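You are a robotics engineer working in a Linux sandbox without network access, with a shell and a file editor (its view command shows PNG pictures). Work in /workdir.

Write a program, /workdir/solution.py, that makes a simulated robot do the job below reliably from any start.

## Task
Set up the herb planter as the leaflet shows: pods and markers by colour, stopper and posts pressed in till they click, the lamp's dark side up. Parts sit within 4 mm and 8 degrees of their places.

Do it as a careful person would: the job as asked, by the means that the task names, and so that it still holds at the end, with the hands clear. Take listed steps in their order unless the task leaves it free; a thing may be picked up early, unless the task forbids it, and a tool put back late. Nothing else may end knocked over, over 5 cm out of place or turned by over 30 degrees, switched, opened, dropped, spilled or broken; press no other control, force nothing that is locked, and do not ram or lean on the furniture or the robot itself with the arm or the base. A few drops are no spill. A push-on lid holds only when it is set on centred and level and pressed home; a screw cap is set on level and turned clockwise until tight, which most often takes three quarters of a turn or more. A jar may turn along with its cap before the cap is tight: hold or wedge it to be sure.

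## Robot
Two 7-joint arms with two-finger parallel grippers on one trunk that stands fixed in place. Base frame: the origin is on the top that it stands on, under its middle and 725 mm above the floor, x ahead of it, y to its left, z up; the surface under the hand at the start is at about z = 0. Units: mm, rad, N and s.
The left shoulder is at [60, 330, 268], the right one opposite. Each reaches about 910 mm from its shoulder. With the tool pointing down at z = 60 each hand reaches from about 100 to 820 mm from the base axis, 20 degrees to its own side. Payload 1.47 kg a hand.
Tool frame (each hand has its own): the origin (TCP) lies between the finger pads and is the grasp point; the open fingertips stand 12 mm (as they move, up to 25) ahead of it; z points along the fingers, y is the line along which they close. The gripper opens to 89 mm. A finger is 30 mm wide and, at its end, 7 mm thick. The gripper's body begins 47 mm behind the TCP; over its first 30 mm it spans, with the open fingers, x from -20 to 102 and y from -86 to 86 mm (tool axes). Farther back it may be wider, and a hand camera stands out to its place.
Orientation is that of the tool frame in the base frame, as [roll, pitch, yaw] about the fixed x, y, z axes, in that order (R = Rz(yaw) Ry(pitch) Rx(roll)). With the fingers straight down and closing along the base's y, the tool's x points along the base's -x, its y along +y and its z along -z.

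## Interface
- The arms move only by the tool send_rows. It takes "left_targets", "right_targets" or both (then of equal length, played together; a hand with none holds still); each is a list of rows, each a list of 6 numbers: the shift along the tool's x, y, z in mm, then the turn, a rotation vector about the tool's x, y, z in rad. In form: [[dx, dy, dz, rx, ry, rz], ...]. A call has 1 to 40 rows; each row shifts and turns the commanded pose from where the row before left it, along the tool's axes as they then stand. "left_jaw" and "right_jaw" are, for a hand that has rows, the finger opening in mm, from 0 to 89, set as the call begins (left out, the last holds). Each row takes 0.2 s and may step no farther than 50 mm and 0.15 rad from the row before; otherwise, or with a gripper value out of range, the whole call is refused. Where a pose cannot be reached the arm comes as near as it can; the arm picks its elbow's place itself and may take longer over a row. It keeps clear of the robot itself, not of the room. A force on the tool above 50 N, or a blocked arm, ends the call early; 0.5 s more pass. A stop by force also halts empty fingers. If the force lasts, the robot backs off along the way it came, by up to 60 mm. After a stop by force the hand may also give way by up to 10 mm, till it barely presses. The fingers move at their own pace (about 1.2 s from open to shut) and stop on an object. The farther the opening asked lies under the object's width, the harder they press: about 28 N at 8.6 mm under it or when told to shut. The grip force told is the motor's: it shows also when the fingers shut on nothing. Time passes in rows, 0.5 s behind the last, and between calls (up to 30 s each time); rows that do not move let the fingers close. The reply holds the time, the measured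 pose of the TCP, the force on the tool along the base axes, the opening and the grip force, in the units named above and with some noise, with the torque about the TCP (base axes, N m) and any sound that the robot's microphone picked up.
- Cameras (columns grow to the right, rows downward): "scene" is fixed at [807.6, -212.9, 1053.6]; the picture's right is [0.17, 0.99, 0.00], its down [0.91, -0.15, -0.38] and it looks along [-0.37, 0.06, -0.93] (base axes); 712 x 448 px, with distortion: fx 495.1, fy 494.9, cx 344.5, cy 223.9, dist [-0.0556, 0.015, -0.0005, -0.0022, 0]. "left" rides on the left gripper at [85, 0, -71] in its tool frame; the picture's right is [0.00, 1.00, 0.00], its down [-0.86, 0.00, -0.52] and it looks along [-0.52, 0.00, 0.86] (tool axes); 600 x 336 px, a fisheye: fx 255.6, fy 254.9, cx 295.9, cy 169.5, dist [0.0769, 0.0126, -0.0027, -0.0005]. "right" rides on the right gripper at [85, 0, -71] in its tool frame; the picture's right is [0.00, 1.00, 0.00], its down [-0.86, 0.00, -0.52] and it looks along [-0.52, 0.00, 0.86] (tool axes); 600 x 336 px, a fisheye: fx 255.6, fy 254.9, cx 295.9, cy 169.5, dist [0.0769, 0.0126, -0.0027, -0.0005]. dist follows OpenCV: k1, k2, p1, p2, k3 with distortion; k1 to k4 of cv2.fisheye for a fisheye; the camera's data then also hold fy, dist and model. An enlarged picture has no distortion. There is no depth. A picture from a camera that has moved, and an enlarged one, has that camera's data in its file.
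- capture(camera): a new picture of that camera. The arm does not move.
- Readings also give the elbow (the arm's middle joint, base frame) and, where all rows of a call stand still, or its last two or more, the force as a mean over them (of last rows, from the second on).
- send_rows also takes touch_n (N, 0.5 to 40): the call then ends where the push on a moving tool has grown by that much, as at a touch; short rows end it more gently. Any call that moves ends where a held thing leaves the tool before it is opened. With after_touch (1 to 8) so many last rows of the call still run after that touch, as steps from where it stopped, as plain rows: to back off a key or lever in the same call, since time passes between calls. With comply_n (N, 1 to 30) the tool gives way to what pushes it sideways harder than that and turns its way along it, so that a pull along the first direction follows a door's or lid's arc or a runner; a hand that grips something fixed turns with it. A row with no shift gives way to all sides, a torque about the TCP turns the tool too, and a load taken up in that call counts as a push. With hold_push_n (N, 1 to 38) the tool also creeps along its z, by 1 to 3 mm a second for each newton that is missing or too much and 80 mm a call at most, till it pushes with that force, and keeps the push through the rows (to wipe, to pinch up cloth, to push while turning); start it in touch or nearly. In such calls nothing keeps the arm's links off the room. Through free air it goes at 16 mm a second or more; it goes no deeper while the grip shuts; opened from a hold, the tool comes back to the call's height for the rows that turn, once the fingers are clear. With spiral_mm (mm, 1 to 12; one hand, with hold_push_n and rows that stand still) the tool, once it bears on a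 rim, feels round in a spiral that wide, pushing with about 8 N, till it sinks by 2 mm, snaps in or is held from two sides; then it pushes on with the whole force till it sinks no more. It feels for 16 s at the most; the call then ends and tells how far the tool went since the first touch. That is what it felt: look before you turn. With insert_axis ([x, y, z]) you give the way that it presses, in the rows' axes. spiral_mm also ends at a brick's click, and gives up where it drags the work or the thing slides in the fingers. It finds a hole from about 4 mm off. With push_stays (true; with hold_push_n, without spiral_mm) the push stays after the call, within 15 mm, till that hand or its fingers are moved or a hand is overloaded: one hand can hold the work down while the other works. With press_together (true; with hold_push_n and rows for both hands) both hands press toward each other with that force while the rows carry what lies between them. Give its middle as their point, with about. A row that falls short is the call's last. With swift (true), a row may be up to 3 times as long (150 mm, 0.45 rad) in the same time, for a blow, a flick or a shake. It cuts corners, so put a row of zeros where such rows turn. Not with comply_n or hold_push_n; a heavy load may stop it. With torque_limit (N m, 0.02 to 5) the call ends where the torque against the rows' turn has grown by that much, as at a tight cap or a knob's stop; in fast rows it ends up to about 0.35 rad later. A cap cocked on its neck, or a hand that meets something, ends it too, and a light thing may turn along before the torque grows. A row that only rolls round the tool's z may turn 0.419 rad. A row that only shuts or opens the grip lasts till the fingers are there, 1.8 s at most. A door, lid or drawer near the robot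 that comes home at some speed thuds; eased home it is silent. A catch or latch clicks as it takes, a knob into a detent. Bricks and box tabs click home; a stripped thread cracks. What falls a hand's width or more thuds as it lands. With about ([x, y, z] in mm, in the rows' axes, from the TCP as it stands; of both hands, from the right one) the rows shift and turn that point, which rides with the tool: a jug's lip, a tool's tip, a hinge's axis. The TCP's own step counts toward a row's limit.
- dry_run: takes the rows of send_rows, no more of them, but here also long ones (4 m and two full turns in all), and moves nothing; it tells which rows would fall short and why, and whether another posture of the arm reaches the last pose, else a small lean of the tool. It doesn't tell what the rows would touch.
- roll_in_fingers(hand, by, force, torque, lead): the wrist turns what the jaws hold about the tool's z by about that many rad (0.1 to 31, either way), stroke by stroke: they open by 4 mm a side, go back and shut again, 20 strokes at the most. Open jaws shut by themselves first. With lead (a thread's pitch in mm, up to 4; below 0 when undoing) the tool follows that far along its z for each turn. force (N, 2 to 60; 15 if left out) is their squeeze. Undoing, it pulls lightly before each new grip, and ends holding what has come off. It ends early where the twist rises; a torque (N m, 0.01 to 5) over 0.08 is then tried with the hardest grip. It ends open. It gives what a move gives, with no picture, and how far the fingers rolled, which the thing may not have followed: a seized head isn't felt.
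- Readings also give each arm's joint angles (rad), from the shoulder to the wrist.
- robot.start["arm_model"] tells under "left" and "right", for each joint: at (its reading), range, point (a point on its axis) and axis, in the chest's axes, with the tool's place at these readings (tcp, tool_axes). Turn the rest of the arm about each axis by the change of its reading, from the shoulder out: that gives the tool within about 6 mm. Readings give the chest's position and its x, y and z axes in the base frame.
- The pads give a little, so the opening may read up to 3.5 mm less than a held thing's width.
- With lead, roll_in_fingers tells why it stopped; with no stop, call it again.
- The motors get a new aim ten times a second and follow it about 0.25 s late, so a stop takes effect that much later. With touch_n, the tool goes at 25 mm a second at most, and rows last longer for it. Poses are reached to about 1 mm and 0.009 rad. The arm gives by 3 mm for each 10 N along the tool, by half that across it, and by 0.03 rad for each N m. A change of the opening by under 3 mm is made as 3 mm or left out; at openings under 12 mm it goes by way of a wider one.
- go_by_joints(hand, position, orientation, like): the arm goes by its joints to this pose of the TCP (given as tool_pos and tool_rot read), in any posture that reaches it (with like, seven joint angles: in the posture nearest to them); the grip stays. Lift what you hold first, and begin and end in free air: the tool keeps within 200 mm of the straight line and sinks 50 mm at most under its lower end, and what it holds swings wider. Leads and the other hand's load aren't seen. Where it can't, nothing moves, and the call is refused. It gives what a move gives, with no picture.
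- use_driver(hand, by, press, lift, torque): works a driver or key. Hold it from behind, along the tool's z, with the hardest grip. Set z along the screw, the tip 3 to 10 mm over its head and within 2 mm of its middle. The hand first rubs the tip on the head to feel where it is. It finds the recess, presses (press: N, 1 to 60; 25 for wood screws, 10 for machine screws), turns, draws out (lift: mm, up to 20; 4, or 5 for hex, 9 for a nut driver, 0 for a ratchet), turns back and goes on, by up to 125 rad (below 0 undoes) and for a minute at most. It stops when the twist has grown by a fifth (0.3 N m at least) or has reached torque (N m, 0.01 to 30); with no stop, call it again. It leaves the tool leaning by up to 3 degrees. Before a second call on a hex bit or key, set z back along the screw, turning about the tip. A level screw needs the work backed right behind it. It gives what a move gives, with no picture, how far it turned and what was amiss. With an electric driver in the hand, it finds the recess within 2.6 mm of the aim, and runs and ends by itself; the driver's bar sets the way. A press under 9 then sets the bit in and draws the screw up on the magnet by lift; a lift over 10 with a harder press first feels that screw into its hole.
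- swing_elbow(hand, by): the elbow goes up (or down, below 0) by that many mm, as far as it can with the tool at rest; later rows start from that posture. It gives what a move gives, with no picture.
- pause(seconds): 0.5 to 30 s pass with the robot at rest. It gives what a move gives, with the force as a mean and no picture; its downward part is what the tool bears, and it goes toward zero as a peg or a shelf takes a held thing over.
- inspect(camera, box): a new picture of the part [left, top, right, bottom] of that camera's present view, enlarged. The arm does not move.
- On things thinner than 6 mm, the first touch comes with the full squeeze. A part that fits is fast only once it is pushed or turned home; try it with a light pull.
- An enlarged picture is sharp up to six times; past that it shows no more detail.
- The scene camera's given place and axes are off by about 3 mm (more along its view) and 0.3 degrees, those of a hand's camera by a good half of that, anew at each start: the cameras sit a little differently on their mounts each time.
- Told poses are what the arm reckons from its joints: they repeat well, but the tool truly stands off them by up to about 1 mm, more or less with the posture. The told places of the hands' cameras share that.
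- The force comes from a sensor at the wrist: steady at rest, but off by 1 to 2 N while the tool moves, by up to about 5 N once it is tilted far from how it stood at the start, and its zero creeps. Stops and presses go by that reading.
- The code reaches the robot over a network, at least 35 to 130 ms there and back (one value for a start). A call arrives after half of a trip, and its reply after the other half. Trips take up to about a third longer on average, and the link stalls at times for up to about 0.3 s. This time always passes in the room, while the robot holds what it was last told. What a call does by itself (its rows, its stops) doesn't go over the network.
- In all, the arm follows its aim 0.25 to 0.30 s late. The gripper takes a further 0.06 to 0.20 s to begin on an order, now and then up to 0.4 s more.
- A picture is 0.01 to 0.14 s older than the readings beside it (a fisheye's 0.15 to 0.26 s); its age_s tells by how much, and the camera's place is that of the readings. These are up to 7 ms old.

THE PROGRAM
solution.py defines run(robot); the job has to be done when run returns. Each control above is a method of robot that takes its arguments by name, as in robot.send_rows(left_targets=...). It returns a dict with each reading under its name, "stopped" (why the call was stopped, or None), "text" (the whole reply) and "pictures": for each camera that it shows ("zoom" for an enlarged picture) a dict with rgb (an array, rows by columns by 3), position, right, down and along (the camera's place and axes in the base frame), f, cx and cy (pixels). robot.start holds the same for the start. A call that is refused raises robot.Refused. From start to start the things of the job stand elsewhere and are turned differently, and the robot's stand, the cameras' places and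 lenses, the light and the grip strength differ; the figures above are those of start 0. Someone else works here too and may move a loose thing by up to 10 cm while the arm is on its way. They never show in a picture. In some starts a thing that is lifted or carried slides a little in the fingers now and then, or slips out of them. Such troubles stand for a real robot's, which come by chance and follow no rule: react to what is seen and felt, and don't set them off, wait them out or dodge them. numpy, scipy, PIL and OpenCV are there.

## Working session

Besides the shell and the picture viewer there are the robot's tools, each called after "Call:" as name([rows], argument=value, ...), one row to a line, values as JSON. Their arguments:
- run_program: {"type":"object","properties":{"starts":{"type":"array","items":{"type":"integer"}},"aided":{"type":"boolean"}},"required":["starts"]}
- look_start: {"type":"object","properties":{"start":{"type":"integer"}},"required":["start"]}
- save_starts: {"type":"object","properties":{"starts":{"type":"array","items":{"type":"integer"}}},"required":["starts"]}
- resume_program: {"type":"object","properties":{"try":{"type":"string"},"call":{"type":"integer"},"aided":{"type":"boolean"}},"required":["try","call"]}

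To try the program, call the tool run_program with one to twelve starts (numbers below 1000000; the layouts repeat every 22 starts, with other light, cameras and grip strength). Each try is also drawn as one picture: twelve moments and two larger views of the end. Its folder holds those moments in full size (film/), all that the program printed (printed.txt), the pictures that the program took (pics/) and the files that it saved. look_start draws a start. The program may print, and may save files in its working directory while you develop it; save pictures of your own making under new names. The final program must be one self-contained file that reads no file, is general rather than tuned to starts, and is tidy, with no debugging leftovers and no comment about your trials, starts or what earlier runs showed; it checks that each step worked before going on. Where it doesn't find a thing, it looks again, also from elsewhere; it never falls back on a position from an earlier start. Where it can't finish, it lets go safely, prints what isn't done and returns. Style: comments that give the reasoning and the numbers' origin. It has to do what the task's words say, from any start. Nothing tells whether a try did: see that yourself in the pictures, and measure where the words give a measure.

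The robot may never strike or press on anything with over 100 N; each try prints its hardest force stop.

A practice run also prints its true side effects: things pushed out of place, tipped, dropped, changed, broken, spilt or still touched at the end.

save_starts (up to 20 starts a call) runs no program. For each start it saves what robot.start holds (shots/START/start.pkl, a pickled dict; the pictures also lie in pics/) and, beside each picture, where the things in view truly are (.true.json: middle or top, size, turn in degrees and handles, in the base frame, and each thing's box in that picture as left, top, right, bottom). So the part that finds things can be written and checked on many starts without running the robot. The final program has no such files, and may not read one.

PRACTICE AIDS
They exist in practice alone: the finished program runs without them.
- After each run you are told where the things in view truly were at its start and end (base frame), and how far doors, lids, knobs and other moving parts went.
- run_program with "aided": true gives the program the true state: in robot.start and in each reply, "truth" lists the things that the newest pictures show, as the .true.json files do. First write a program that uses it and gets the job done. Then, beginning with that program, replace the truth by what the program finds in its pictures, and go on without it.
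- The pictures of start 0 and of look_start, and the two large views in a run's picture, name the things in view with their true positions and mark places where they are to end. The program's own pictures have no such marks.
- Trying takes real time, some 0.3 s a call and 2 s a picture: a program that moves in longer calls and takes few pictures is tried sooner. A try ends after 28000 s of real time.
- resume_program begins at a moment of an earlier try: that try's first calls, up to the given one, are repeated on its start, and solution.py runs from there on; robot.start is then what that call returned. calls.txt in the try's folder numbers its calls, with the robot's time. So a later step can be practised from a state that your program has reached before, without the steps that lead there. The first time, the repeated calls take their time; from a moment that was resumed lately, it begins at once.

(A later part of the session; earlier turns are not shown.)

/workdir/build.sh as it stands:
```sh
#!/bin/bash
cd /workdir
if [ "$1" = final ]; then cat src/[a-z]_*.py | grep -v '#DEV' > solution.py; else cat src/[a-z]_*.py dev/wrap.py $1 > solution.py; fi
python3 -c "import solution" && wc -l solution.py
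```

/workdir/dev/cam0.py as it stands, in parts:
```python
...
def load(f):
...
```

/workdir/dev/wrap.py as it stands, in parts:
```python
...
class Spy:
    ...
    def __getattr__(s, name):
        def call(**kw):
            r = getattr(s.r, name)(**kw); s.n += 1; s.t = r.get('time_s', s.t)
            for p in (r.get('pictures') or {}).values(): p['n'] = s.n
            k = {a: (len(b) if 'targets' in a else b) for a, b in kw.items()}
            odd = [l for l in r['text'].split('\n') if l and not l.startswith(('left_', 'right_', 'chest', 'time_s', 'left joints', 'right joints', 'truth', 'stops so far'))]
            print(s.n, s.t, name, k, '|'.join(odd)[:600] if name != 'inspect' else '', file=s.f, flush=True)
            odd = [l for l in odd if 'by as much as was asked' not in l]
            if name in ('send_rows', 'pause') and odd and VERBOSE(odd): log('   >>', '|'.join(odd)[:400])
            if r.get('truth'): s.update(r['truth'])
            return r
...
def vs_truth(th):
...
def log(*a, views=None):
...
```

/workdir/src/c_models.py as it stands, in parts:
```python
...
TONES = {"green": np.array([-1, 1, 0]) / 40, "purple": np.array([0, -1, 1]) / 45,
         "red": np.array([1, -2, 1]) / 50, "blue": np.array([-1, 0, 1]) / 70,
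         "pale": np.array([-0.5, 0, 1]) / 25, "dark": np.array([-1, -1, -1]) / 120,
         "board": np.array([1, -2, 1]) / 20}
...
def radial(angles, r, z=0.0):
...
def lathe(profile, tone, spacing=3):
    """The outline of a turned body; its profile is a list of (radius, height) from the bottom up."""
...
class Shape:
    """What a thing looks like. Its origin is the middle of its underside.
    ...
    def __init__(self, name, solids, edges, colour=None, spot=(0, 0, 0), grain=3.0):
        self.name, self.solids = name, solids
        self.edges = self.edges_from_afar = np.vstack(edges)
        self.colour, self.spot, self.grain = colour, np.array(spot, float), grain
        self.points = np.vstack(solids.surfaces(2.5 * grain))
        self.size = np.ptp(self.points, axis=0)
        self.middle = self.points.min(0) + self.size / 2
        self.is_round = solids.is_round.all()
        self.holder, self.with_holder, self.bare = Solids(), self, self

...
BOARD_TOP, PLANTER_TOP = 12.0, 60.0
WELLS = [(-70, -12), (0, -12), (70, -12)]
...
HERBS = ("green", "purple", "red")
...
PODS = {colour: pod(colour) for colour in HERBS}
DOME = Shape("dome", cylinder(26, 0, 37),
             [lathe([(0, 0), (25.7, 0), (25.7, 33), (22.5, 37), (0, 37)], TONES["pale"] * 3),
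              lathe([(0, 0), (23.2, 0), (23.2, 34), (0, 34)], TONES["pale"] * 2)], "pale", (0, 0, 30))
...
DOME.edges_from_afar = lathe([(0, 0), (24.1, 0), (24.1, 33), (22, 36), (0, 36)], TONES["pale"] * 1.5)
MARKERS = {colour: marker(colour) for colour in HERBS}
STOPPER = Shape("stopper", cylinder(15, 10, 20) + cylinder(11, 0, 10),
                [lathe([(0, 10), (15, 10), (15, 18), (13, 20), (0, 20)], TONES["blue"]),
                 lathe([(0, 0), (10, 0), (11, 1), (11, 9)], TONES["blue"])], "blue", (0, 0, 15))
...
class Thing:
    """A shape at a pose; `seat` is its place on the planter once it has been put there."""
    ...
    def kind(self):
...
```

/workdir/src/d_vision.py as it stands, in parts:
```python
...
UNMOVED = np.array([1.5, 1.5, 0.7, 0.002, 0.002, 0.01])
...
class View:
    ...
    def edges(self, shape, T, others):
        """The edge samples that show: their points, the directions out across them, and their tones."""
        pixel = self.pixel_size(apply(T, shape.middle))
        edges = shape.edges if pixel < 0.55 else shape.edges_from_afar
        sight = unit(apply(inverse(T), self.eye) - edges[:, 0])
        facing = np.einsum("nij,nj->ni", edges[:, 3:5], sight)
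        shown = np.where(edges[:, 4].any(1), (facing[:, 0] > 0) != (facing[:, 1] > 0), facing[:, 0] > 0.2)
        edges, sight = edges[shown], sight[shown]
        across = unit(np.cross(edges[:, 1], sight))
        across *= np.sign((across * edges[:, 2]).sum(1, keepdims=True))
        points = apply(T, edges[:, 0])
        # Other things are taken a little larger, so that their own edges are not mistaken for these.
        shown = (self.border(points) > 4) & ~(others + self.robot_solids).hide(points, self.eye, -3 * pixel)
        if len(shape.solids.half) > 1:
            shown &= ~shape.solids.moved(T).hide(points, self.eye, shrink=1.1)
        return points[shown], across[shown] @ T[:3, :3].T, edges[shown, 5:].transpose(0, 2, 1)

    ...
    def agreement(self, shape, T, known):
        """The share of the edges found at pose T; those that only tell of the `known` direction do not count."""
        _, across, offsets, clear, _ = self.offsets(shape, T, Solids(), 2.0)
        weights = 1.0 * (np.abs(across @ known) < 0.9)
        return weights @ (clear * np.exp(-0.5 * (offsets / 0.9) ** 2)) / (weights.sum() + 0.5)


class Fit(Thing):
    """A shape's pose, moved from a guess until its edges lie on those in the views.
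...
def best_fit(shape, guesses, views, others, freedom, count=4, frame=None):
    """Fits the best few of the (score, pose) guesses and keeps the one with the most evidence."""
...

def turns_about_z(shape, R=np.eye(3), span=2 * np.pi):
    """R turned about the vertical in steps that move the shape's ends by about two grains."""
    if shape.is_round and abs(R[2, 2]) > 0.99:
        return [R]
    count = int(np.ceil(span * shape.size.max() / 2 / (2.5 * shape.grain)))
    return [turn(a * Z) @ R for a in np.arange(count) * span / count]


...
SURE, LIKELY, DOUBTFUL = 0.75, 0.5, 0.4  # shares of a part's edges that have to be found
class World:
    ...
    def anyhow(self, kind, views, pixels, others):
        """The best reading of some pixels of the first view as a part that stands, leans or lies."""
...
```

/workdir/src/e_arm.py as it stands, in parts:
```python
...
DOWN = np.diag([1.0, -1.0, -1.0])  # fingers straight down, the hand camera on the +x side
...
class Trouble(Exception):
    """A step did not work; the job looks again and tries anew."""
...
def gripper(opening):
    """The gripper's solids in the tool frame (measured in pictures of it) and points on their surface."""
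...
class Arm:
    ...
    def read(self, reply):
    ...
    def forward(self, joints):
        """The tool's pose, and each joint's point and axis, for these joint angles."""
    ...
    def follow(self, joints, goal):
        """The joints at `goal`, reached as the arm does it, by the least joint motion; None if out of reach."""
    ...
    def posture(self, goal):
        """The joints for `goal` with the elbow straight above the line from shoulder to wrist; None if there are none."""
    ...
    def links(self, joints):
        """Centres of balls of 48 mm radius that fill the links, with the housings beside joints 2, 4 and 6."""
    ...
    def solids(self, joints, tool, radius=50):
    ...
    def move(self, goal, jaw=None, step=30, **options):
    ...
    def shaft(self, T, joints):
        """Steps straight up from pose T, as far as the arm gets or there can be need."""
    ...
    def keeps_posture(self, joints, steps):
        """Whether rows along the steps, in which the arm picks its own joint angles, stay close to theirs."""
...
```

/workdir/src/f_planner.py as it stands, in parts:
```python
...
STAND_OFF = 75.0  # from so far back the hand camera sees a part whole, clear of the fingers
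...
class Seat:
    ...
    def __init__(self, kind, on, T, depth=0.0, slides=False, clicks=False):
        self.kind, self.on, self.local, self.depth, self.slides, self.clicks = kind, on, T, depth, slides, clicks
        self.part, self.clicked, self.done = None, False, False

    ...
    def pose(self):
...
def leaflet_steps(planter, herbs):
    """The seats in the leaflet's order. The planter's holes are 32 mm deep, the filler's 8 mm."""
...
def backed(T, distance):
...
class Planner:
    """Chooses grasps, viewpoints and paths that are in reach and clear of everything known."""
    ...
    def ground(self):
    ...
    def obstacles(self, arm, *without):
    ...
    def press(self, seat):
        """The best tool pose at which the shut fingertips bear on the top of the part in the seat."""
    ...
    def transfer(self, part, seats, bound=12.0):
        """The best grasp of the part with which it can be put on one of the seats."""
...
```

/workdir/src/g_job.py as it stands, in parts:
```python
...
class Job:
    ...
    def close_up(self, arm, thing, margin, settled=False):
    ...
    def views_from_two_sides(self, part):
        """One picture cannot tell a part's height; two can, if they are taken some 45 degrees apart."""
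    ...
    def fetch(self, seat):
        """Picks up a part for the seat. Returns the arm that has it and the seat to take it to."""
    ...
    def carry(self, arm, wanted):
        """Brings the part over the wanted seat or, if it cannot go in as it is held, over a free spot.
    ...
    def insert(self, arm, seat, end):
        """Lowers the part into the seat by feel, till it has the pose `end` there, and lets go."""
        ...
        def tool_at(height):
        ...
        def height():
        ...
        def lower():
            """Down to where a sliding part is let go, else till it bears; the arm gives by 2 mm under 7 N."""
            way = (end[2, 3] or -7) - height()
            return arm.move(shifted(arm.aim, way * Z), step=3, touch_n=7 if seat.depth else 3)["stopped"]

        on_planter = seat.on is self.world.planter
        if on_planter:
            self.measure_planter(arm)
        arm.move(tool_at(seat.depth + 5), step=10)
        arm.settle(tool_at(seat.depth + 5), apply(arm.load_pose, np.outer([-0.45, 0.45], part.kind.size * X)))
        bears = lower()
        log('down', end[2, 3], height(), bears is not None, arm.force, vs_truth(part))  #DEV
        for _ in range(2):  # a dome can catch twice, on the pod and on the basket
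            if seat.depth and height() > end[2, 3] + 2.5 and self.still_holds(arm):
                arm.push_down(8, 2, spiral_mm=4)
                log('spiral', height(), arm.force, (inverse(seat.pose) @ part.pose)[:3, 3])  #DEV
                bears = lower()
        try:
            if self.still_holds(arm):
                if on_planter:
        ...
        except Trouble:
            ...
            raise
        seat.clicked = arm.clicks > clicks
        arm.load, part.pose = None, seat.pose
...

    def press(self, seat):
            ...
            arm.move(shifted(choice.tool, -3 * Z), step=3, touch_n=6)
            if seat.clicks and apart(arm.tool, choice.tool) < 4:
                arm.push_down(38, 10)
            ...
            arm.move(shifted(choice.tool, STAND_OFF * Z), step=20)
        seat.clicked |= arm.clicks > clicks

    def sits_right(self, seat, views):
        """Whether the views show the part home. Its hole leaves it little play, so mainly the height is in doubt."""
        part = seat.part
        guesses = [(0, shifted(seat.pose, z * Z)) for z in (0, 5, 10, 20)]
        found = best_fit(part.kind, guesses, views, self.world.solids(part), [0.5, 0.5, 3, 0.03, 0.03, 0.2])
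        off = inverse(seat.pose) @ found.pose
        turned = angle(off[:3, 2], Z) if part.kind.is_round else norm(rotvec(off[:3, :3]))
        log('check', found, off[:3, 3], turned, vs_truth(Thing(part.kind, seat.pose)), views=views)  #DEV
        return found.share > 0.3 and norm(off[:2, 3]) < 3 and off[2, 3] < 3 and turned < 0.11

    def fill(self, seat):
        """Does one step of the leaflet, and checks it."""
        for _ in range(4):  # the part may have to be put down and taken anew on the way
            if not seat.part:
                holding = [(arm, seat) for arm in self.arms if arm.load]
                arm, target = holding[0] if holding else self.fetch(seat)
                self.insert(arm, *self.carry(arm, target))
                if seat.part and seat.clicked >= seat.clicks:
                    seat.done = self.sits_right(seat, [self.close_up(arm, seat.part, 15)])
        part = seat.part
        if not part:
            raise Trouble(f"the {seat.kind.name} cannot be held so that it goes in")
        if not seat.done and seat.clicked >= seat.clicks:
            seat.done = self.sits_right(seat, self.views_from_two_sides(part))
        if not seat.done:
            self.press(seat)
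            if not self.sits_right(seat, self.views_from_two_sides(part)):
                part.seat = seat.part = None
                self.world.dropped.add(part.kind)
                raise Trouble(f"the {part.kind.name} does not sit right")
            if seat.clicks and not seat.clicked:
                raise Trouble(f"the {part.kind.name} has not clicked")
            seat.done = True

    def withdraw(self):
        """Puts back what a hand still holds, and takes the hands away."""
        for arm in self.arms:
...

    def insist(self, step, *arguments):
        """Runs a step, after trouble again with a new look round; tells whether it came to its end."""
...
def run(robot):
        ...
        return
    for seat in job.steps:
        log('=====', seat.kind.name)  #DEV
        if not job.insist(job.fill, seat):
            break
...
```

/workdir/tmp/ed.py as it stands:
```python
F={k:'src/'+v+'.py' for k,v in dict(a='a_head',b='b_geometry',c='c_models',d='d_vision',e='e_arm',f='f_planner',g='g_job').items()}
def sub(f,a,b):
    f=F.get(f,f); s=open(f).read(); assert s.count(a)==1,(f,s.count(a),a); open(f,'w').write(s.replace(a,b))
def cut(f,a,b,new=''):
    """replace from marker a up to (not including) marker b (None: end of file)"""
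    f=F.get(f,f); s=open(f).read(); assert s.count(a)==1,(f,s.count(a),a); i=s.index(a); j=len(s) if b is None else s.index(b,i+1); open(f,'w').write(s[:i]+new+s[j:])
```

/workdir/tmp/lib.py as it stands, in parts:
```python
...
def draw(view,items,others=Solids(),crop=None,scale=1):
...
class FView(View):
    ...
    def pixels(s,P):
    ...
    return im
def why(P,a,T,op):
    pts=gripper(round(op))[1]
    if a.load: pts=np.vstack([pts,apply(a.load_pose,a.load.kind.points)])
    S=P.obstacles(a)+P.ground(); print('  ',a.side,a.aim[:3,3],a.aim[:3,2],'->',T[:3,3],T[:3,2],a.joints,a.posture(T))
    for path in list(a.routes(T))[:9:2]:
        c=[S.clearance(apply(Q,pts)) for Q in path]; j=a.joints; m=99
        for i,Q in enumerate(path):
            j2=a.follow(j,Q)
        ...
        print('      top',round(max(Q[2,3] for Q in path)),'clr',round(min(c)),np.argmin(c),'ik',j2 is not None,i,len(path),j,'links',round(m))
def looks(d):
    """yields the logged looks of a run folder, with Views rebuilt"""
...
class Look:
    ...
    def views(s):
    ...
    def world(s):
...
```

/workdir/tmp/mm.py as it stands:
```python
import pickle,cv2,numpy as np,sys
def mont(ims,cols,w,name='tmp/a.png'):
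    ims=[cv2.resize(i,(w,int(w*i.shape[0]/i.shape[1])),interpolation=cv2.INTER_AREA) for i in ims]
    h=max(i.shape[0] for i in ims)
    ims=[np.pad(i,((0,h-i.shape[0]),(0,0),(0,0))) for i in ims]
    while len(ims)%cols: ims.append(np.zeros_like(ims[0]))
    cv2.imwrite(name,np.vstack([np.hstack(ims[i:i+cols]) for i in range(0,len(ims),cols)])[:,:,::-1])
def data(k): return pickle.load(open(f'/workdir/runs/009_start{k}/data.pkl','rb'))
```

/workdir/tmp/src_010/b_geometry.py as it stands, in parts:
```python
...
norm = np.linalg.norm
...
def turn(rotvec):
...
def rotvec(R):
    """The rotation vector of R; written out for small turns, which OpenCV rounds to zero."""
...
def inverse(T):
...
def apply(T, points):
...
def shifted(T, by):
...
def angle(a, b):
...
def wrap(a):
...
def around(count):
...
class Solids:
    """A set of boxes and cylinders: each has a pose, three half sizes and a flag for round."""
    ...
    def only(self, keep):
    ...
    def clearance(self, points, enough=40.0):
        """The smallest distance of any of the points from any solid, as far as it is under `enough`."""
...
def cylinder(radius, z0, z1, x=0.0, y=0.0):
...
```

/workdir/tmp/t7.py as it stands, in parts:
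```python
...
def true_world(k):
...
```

```bash
cd /workdir && python3 - <<'EOF'
exec(open('tmp/ed.py').read())
sub('d','weights = 1.0 * (np.abs(across @ known) < 0.9)','weights = np.minimum(1, 3 - 3 * (across @ known) ** 2)')
EOF
cat > tmp/u5.py <<'EOF'
exec(open('/workdir/tmp/lib.py').read())
PD=np.array([TONES['pale']*3,TONES['dark']*5])
D2=Shape("dome", cylinder(26, 0, 37),[lathe([(0, 0), (25.7, 0), (25.7, 33), (22.5, 37), (0, 37)],PD)], "pale", (0, 0, 30))
ims=[]
for d in ['runs/010_start10']+sorted(glob.glob('runs/011*')):
    out=[]
    for l in looks(d):
        if l.tag!='check' or l.fits[0].kind is not DOME: continue
        W=l.world(); p=min([p for p in W.parts if p.kind is DOME],key=lambda p:norm(p.middle-l.fits[0].middle)); v=l.views()
        S=W.planter.pose@pose([*min(WELLS,key=lambda w:norm(apply(W.planter.pose,[*w,60])-p.pose[:3,3])),60])
        others=W.solids(*[q for q in W.parts if norm((q.middle-p.middle)[:2])<10],W.planter)
        G=[(0,S@pose(12*Z,turn(t))@pose(-12*Z)) for t in [0*X,*radial(around(6),.2)]]
        f=best_fit(D2,G,v,others,[.7,.7,1.5,.1,.1,.2],9,S@pose(12*Z)); f0=Fit(D2,S,v,others,UNMOVED)
        out.append(f'{f0.share:.2f}>{f.share:.2f}/{f.samples} z{(inverse(S)@f.pose)[2,3]:.1f} t{f.tilt:.2f}')
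        if '20' in d: ims.append(draw(v[0],[(D2,f.pose)],crop=(f.middle,45)))
    if out: print(d[-7:],' | '.join(out))
mont(ims,3,250,'tmp/o.png')
EOF
python3 tmp/u5.py
```

```text
start10 0.87>0.84/73 z0.2 t0.27 | 0.84>0.84/73 z-1.1 t0.05 | 0.90>0.87/73 z1.2 t0.19
_start0 0.94>0.92/73 z-1.3 t0.03 | 0.90>0.90/73 z-1.0 t0.05 | 0.92>0.90/73 z-1.0 t0.03
start20 0.84>0.83/73 z-0.3 t0.08 | 0.64>0.96/73 z-0.1 t0.27 | 0.93>0.94/73 z0.1 t0.07
_start3 0.90>0.87/73 z-0.5 t0.02 | 0.82>0.91/73 z-0.0 t0.06 | 0.89>0.84/62 z-0.9 t0.03
_start6 0.93>0.93/73 z-0.0 t0.05 | 0.82>0.90/73 z-1.2 t0.06 | 0.90>0.91/73 z-1.5 t0.03
_start7 0.92>0.90/73 z-1.0 t0.05 | 0.94>0.88/73 z0.7 t0.17 | 0.91>0.96/73 z-0.8 t0.13
```

```bash
cd /workdir && cat > tmp/u6.py <<'EOF'
exec(open('/workdir/tmp/lib.py').read())
prof=[(0, 0), (25.7, 0), (25.7, 33), (22.5, 37), (0, 37)]
V={'old':DOME.edges,'pair':lathe(prof,np.array([TONES['pale']*3,TONES['dark']*5])),'outer':lathe(prof,TONES['pale']*3)}
res={k:[] for k in V}
for d in ['runs/010_start10']+sorted(glob.glob('runs/011*')):
    for l in looks(d):
        if l.tag!='measure' or l.fits[0].kind is not DOME: continue
        W=l.world(); p=min([p for p in W.parts if p.kind is DOME],key=lambda p:norm(p.middle-l.fits[0].middle)); v=l.views(); others=W.solids(p)
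        if len(v)>2: continue
        t=min([t for t in l.truth if 'dome' in t['name']],key=lambda t:norm(p.middle-t['centre']))
        st=np.arange(-30,31,3.); px=v[0].pixels(apply(p.pose,DOME.spot)+np.array(list(itertools.product(st,st,[0]))))
        for k in V:
            DOME.edges=V[k]; f=W.anyhow(DOME,v,px,others); res[k].append((f.share,norm(f.middle-t['centre']),abs(np.degrees(f.tilt)-t['tilt']),t['tilt']))
for k in V: r=np.array(res[k]); print(k,np.percentile(r[:,0],[0,50]),np.percentile(r[:,1],[50,100]),r[:,2].round().astype(int))
print(r[:,3].astype(int))
EOF
python3 tmp/u6.py
```

```text
old [0.63 0.72] [0.86 1.62] [0 0 0 0 0 0 0 0 0 0 0 0 1 0 0 0 0 0 0]
pair [0.82 0.96] [0.87 5.04] [0 0 0 0 0 0 7 0 0 1 0 0 3 0 0 0 0 0 0]
outer [0.8  0.96] [0.86 6.09] [ 0  0  0  0  0  0 11  0  0  0  0  0  3  0  1  0  0  0  0]
[ 0  0  0  0  0  0  0  0  0 16  0  0 26  0  0  0  0  0 26]
```

```bash
cd /workdir && python3 - <<'EOF'
exec(open('tmp/ed.py').read())
sub('c','self.edges = self.edges_from_afar = np.vstack(edges)','self.edges = self.edges_from_afar = self.edges_on_planter = np.vstack(edges)')
cut('c','DOME = Shape(','MARKERS = ','''DOME_PROFILE = [(0, 0), (25.7, 0), (25.7, 33), (22.5, 37), (0, 37)]
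DOME = Shape("dome", cylinder(26, 0, 37),
             [lathe(DOME_PROFILE, TONES["pale"] * 3),
              lathe([(0, 0), (23.2, 0), (23.2, 34), (0, 34)], TONES["pale"] * 2)], "pale", (0, 0, 30))
# From afar the two faces of its clear wall blur into one outline; against the white planter it looks grey.
DOME.edges_from_afar = lathe([(0, 0), (24.1, 0), (24.1, 33), (22, 36), (0, 36)], TONES["pale"] * 1.5)
DOME.edges_on_planter = lathe(DOME_PROFILE, [TONES["pale"] * 3, TONES["dark"] * 5])
''')
sub('d','''        edges = shape.edges if pixel < 0.55 else shape.edges_from_afar
''','''        near = shape.edges if T[2, 3] < PLANTER_TOP else shape.edges_on_planter
        edges = near if pixel < 0.55 else shape.edges_from_afar
''')
sub('d','''def turns_about_z''','''def find_in_seat(kind, home, views, others):
    """The pose of a part that has been put at `home`: there, unless a raised or tipped pose fits clearly better."""
    there = Fit(kind, home, views, others, [1.0, 1.0, 0.7, 0.015, 0.015, 0.03])
    pivot = home @ pose(12 * Z)
    tipped = [pivot @ pose(-12 * Z, turn(lean)) for lean in radial(around(6), min(0.2, 12 / kind.size.max()))]
    guesses = [(0, T) for T in tipped + [shifted(home, z * Z) for z in (0, 5, 10, 15, 25)]]
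    other = best_fit(kind, guesses, views, others, [0.7, 0.7, 3, 0.1, 0.1, 0.2], len(guesses), pivot)
    return other if other.share > there.share + 0.15 else there


def turns_about_z''')
sub('g','''                bears = lower()
        try:''','''                if part.kind is DOME and height() < 6:  # let go off centre, it tips into the well
                    arm.move(tool_at(height() + 3), step=2)
                bears = lower()
        try:''')
cut('g','    def sits_right','    def withdraw','''    def sits_right(self, seat, views):
        """Whether the views show the part home, with a margin to the 4 mm and 8 degrees that are allowed."""
        part = seat.part
        under = [other for other in self.world.parts if part.kind is DOME and norm(other.middle - part.middle) < 35]
        found = find_in_seat(part.kind, seat.pose, views, self.world.solids(part, *under))
        off = inverse(seat.pose) @ found.pose
        turned = angle(off[:3, 2], Z) if part.kind.is_round else norm(rotvec(off[:3, :3]))
        log('check', found, off[:3, 3], turned, vs_truth(Thing(part.kind, seat.pose)), views=views)  #DEV
        right = found.share > DOUBTFUL and norm(off[:3, 3]) < 3.2 and turned < 0.11
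        part.pose = seat.pose if right else found.pose
        return right

    def fill(self, seat):
        """Does one step of the leaflet, and checks it."""
        for _ in range(4):  # the part may have to be put down and taken anew on the way
            if not seat.part:
                holding = [(arm, seat) for arm in self.arms if arm.load]
                arm, target = holding[0] if holding else self.fetch(seat)
                self.insert(arm, *self.carry(arm, target))
                if seat.part and not seat.awaits_click and self.sits_right(seat, [self.close_up(arm, seat.part, 15)]):
                    return
        part = seat.part
        if not part:
            raise Trouble(f"the {seat.kind.name} cannot be held so that it goes in")
        right = self.sits_right(seat, self.views_from_two_sides(part))
        if seat.awaits_click or part.pose[2, 3] > seat.pose[2, 3] + 2:
            self.press(seat)
            right = self.sits_right(seat, self.views_from_two_sides(part))
        if not right:  # it is taken up again like any loose part
            part.seat = seat.part = None
            self.world.dropped.add(part.kind)
            raise Trouble(f"the {part.kind.name} does not sit right")
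        if seat.awaits_click:
            raise Trouble(f"the {part.kind.name} has not clicked")

''')
sub('g','seat.clicked = arm.clicks > clicks','seat.awaits_click = seat.clicks and arm.clicks == clicks')
sub('g','seat.clicked |= arm.clicks > clicks','seat.awaits_click &= arm.clicks == clicks')
sub('g','if seat.clicks and apart','if seat.awaits_click and apart')
sub('f','self.part, self.clicked, self.done = None, False, False','self.part, self.awaits_click = None, clicks')
cut('g','    for seat in job.steps:',None,'''    left = list(itertools.dropwhile(lambda seat: job.insist(job.fill, seat), job.steps))
    job.insist(job.withdraw)
    print(f"Not done: {', '.join(seat.kind.name for seat in left)}." if left else "The planter is set up.")
''')
sub('g','''        for _ in range(4):  # the part may''','''        log('=====', seat.kind.name)  #DEV
        for _ in range(4):  # the part may''')
sub('dev/wrap.py',"('send_rows', 'pause')","('send_rows', 'pause', 'go_by_joints')")
sub('dev/wrap.py',"k = {a: (len(b) if 'targets' in a else b) for a, b in kw.items()}","k = {a: (len(b) if 'targets' in a else np.round(b, 2).tolist() if isinstance(b, list) else b) for a, b in kw.items()}\n            if name == 'go_by_joints' and np.abs(np.subtract(r[kw['hand'] + '_joint angles'], kw['like'])).max() > .2: log('POSTURE', np.array(kw['like']), np.array(r[kw['hand'] + '_joint angles']))")
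EOF
./build.sh; cat tmp/t7.py
```

```text
1851 solution.py
from lib import *
from tab import things
class R_: pass
def true_world(k):
    truth=things(k); d=pickle.load(open(f'shots/{k}/start.pkl','rb')); r=R_(); r.start=d
    arms=[Arm(r,s) for s in('left','right')]
    Lt=true_pose([t for t in truth if t['name']=='grow lamp'][0]); Pt=true_pose([t for t in truth if t['name']=='herb planter'][0])
    B=Thing(BOARD,Lt@pose([0,-85,-52]))
    try: F=pickle.load(open(f'tmp/fix{k}.pkl','rb'))
    except FileNotFoundError:
        ov=View(undist(d['pictures']['scene']),np.eye(4),sum((a.solids(a.joints,a.tool) for a in arms),Solids()))
        L=find_around(LEAFLET,apply(B.pose,[0,220,0]),250,[B.pose[:3,:3]@turn(a*Z)@turn(LEAFLET_SLOPE*X) for a in np.arange(-.6,.61,.05)],ov,Solids())
        F=dict(leaflet=L.pose,table=apply(B.pose,[[-600,-180,0],[420,-180,0],[420,500,0],[-600,500,0]])); pickle.dump(F,open(f'tmp/fix{k}.pkl','wb'))
    W=World(Thing(PLANTER,Pt),B,Thing(LEAFLET,F['leaflet']),F['table'])
    for t in truth:
        if t['name']=='herb planter' or 'post' in t['name']: continue
        sh=shape_of(t['name']).with_holder; T=true_pose(t); c=np.array(t['centre'])
        if t['tilt']>0:
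            u=apply(inverse(B.pose),c); o=np.abs(u[:2])-[340,150]; i=o.argmax(); out=B.pose[:3,i]*np.sign(u[i])
            R=turn(np.radians(t['tilt'])*np.cross(Z,out)); T=pose(c-R@sh.middle,R)
        W.parts.append(Thing(sh,T))
    W.parts+=[Thing(POST.with_holder,Lt@pose([u,30,-40])) for u in(-180,200)]
    for a in arms: a.aim=a.tool=a.rest; a.joints=a.posture(a.rest)
    return W,arms
if __name__=='__main__':
  for k in (map(int,sys.argv[1:]) if sys.argv[1:] else range(22)):
    W,arms=true_world(k); P=Planner(W,arms); P.unseen=Solids(); t0=time.time(); out=[]
    def go(a,T,op):
        for o in arms:
            if o is not a and o.aim is not o.rest and T is not a.rest: go(o,o.rest,60)
        p=P.route(a,T,op)
        if p is None: out.append('NOROUTE'+('rest' if T is a.rest else 'load' if a.load else '')); why(P,a,T,op)
        a.aim=a.tool=T; j=a.posture(T); a.joints=a.joints if j is None else j; a.opening=op
    for seat in leaflet_steps(W.planter,HERBS):
        c=[p for p in W.parts if p.kind is seat.kind and not p.seat]
        if not c: out.append('-'); continue
        p=min(c,key=lambda p:p.tilt+norm(p.middle-seat.pose[:3,3])/1000)
        for it in range(3):
            m=P.next_move(c,seat)
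            if not m.arm: out.append(f'FAIL {p.kind.name} {apply(inverse(W.board.pose),p.middle).round()} t{p.tilt:.1f}'); break
            p,st,op=m.detail; a=m.arm; w=GRIPS[p.kind][0]; sh=P.way_out(p); go(a,backed(m.tool,STAND_OFF),op)
            g=inverse(p.pose)@m.tool
            if p.shape is not p.kind: W.empty_holders+=p.kind.holder.moved(p.pose)
            p.shape=p.kind; a.load=p; a.load_pose=inverse(g); a.aim=shifted(m.tool,sh+40*Z); a.opening=w
            pl=P.place(a,g,st,P.obstacles(a))
            go(a,shifted(pl.tool,(st.depth-pl.detail[2,3]+OVER_SEAT)*Z),w); a.load=None; a.aim=backed(pl.tool,STAND_OFF); p.pose=st.pose
            l=[int(round(np.degrees(angle(T[:3,2],-Z)))) for T in(m.tool,pl.tool)]
            out.append(a.side[0].upper()+(f'[{p.kind.name[-6:]} {m.cost:.1f} {l[0]}/{l[1]}'+(' stage' if st is not seat else '')+(' shift' if sh.any() else '')+']' if m.cost>2.2 or max(l)>30 or sh.any() else ''))
            if st is seat: break
        p.pose=seat.pose; p.seat=seat; p.shape=p.kind
    print(k,' '.join(out),round(time.time()-t0,1),flush=True)
```

```bash
cd /workdir && python3 - <<'EOF'
exec(open('tmp/ed.py').read())
f='tmp/t7.py'
sub(f,"; why(P,a,T,op)","; print('   ',a.side,a.joints,a.aim[:3,3],T[:3,3],a.posture(T))\n        elif a.load and not a.keeps_posture(p[0][-1].joints,p[1]+p[2]): out.append('j')")
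sub(f,"a.aim=shifted(m.tool,sh+40*Z); a.opening=w","a.aim=shifted(m.tool,sh+35*Z); a.opening=w; a.joints=a.follow(a.joints,a.aim)")
sub(f,"a.aim=backed(pl.tool,STAND_OFF);","a.aim=backed(pl.tool,STAND_OFF); a.joints=a.follow(a.joints,a.aim);")
EOF
export OMP_NUM_THREADS=1 OPENBLAS_NUM_THREADS=1; (python3 tmp/t7.py 0 1 2 3 4 5 6 7 8 9 10 > tmp/a.txt 2>&1 & python3 tmp/t7.py 11 12 13 14 15 16 17 18 19 20 21 > tmp/b.txt 2>&1; wait); cat tmp/a.txt tmp/b.txt | sed 's/ \([LR]\)\b/\1/g' | cut -c1-250
```

```text
    right [ 1.33 -0.32 -0.    2.72  0.02  1.11 -2.31] [ 111.32 -106.88  104.52] [  28.74 -158.7    91.1 ] [ 2.6   0.02  0.    2.8  -0.65  1.06  2.51]
    right [ 2.42 -0.46 -0.15  3.09 -0.88  1.15  2.31] [  81.53 -144.07   74.87] [426.9  -84.93 140.5 ] [ 0.99  0.38  0.    2.04 -0.88  1.12 -0.8 ]
0RR jR NOROUTE NOROUTEloadR[basket 3.5 47/45]RRRRRRRRRRRRR 17.7
1RR jRRRRRRR[dome 1.6 27/45]RRRRRRR 10.6
2RRRR[basket 3.6 47/45]RRRRLLLLL FAIL stopper [250.  72.  22.] t0.0RRR 16.4
    right [0.58 0.29 0.   1.84 0.   1.02 0.02] [512.99 -33.58 172.94] [ 349.   -284.    134.44] [ 0.16 -0.2   0.    2.54  0.    0.8  -0.24]
3RR NOROUTERRRRRLLLLL FAIL stopper [250.  69.  22.] t0.0RRR 13.3
4RRRRRRRLLLLL FAIL stopper [250.  70.  22.] t0.0RRR 12.5
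5RRRRRRLLLLLL FAIL stopper [251.  72.  22.] t0.0RRR 12.6
6RR jR[basket 2.7 45/45]RRRRRLRRR FAIL stopper [250.  70.  22.] t0.0RRR 17.7
    right [ 0.55  0.38 -0.    1.71 -0.    1.06  0.03] [545.   -32.   172.94] [ 372.81 -284.19  131.43] [ 0.   -0.26  0.    2.64  0.33  0.6  -1.04]
7RR NOROUTERRLRRL jL[dome 1.4 19/45]LLL FAIL stopper [250.  72.  22.] t0.0RLL 13.9
8RRRRRRRL jL[dome 1.4 17/45]LLLRRRRR 7.5
    right [ 0.22 -0.01 -0.02  2.54 -0.19  0.84 -0.44] [ 387.95 -290.05   69.98] [ 204.25 -169.25   59.54] [ 1.12 -0.01  0.    2.68 -0.35  0.78 -1.24]
    right [ 0.12  0.29 -0.13  2.83 -0.82 -1.05  0.06] [ 456.83 -152.18  137.58] [ 651.66 -387.34  138.22] [-0.19  0.64  0.    1.42  0.27  0.94 -1.11]
9RR NOROUTEloadRR[basket 3.5 30/60] NOROUTERRRRRRRRR FAIL stopper [250.  70.  22.] t0.0RRR 19.6
10RRRRLRLLLLLL FAIL stopper [250.  68.  22.] t0.0RLL 12.7
11RRRRLRLLLLLLLRRLL 11.2
12RRRRRRRRLRRR FAIL stopper [250.  71.  22.] t0.0RRR 15.4
    left [ 0.2  -0.36  0.    2.63  0.06  0.61 -0.18] [447.1  246.79 180.33] [235.    99.   173.67] [ 0.92 -0.28  0.    2.49 -0.    0.93  0.89]
    left [ 0.39  0.53 -0.01  1.73 -0.11  0.36  0.18] [706.68  70.93 159.98] [399.79 214.31 209.98] [ 0.02 -0.31  0.    2.51  0.67  0.78 -1.5 ]
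13 jL[basket 3.2 45/45] FAIL basket [-269.  100.   34.] t0.0 FAIL basket [-335.   96.   34.] t0.0LLLLLL NOROUTELLL FAIL stopper [251.  72.  22.] t0.0L NOROUTEloadLL 18.5
14RRRRRRRRLRLLRRRR 7.9
15RRRRRRRRRRRR FAIL stopper [250.  70.  22.] t0.0RRR 13.9
16RRRRRRRRLLLL FAIL stopper [250.  70.  22.] t0.0RRR 11.1
17RRRR[basket 2.8 45/45]RLRLL[dome 1.2 15/15 shift]LLLL FAIL stopper [250.  70.  22.] t0.0RLL 19.3
    left [ 0.38  0.52 -0.01  1.75 -0.09  0.35  0.15] [706.68  81.93 159.98] [398.7  215.17 209.98] [ 0.64 -0.29  0.    2.5  -0.67  0.82  1.57]
18 jL[basket 3.6 45/45]LL[basket 2.9 30/60] FAIL basket [-369.  -40.   22.] t0.0LLLLLLLLL FAIL stopper [250.  69.  22.] t0.0L NOROUTEloadLL 21.8
19RRR[basket 3.5 30/60]RRRRRLRLLRRRR 7.9
20RRRRRRLLRLLLLLRR 5.9
21RRR[basket 3.2 45/45]RRRRLLLLLRRRR 10.8
```

```bash
cd /workdir && python3 - <<'EOF'
exec(open('tmp/ed.py').read())
cut('tmp/lib.py','def why(','def looks(','''def why(P,a,T,op):
    pts=gripper(round(max(op,a.opening)))[1]
    if a.load: pts=np.vstack([pts,apply(a.load_pose,a.load.kind.points)])
    S=P.obstacles(a)+P.ground(); S2=S.only(norm(S.poses[:,:2,3]-a.shoulder[:2],axis=1)>1)
    for nm,sh in (('up',a.shaft(a.aim,a.joints)),('down',a.shaft(T,a.posture(T)))):
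        print('     ',nm,' '.join(f'{s.tool[2,3]:.0f}:{S.clearance(apply(s.tool,pts)):.0f}/{S2.clearance(a.links(s.joints),99)-48:.0f}/{s.joints[1]:.1f}' for s in sh))
''')
sub('tmp/t7.py',"print('   ',a.side,a.joints,a.aim[:3,3],T[:3,3],a.posture(T))","print('   ',a.side,a.aim[:3,3],T[:3,3]); why(P,a,T,op)")
EOF
python3 tmp/t7.py 3 13 | cut -c1-200; cd tmp; cat > u7.py <<'EOF'
from t7 import *
W,arms=true_world(3); P=Planner(W,arms); P.unseen=Solids(); s=leaflet_steps(W.planter,HERBS)[12]; p=[p for p in W.parts if p.kind is STOPPER][0]
print(p.pose[:3,3],P.transfer(p,[s]).cost)
for m in [q for q in W.parts if 'marker' in q.kind.name]: print(m.pose[:3,3])
EOF
cd ..; python3 tmp/u7.py
```

```text
    right [512.99 -33.58 172.94] [ 349.   -284.    134.44]
      up 173:40/51/0.3 208:40/51/0.2 243:40/51/0.2 278:40/51/0.2 313:40/51/0.2 348:40/51/0.2 383:40/51/0.3 418:40/51/0.3 453:40/51/0.4
      down 134:38/51/-0.2 169:40/51/-0.6 204:40/51/-0.6 239:40/51/-0.6 274:40/51/-0.7 309:40/51/-0.7 344:40/51/-0.6 379:40/51/-0.6 414:40/51/-0.6 449:40/51/-0.5
3 R R NOROUTE R R R R R L L L L L FAIL stopper [250.  69.  22.] t0.0 R R R 13.5
    left [447.1  246.79 180.33] [235.    99.   173.67]
      up 180:40/51/-0.4 215:40/51/-0.4 250:40/51/-0.5 285:40/51/-0.5 320:40/51/-0.5 355:40/51/-0.5 390:40/51/-0.5 425:40/51/-0.5 460:40/51/-0.4
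      down 174:40/51/-0.3 209:40/51/-0.6 244:40/51/-0.7 279:40/51/-0.7 314:40/51/-0.7 349:40/51/-0.6 384:40/51/-0.6 419:40/51/-0.6 454:40/51/-0.5
    left [706.68  70.93 159.98] [399.79 214.31 209.98]
      up 160:15/51/0.5 195:32/51/0.5 230:40/51/0.4 265:40/51/0.4 300:40/51/0.4 335:40/51/0.4 370:40/51/0.4 405:40/51/0.4 440:40/51/0.4
      down 210:6/51/-0.3 245:13/51/-0.6 280:40/51/-0.7 315:40/51/-0.7 350:40/51/-0.7 385:40/51/-0.7 420:40/51/-0.6 455:40/51/-0.6
13 j L[basket 3.2 45/45] FAIL basket [-269.  100.   34.] t0.0 FAIL basket [-335.   96.   34.] t0.0 L L L L L L NOROUTE L L L FAIL stopper [251.  72.  22.] t0.0 L NOROUTEload L L 13.4
[434. 220.  12.] inf
[406. 270.  12.]
[530. 268.  12.]
[468. 269.  12.]
```

```bash
cd /workdir && cat > tmp/u7.py <<'EOF'
from t7 import *
W,arms=true_world(3); P=Planner(W,arms); P.unseen=Solids(); s=leaflet_steps(W.planter,HERBS)[12]; p=[p for p in W.parts if p.kind is STOPPER][0]
rng=np.random.default_rng(0)
for a in arms:
    print(np.round(a.limbs),a.forward(np.zeros(7))[2].round(1).tolist())
    for i in range(3):
        T=pose([rng.uniform(350,650),rng.uniform(-100,100),130],turn(rng.normal(size=3)*[.4,.4,0])@turn(rng.uniform(-2,2)*Z)@DOWN); j=a.posture(T)
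        if j is not None: print(j,(a.forward(j)[0]-T)[:3,3],np.abs(a.forward(j)[0]-T)[:3,:3].max().round(3))
EOF
python3 tmp/u7.py
```

```text
[293.+53.j 342.-77.j] [[0.0, 0.0, -1.0], [0.0, 1.0, 0.0], [-0.0, 0.0, -1.0], [-0.0, 1.0, -0.0], [0.0, -0.0, -1.0], [-0.0, 1.0, -0.0], [-0.0, -0.0, -1.0]]
[ 0.55  0.26  0.    2.14 -0.15  0.16 -1.29] [ 47.56 -42.72  41.02] 0.0
[0.57 0.74 0.   1.38 0.49 0.55 0.37] [70.04 -8.45 28.17] 0.0
[293.+52.j 343.-78.j] [[0.0, 0.0, 1.0], [-0.0, 1.0, 0.0], [-0.0, -0.0, 1.0], [-0.0, 1.0, 0.0], [-0.0, -0.0, 1.0], [-0.0, 1.0, 0.0], [-0.0, -0.0, 1.0]]
[ 0.57  0.89  0.    1.11  0.24  1.64 -0.06] [ 55.8   37.14 -35.81] 0.0
[ 0.77  0.62  0.    1.54 -0.57  1.    0.49] [36.33 66.39 -6.56] 0.0
```

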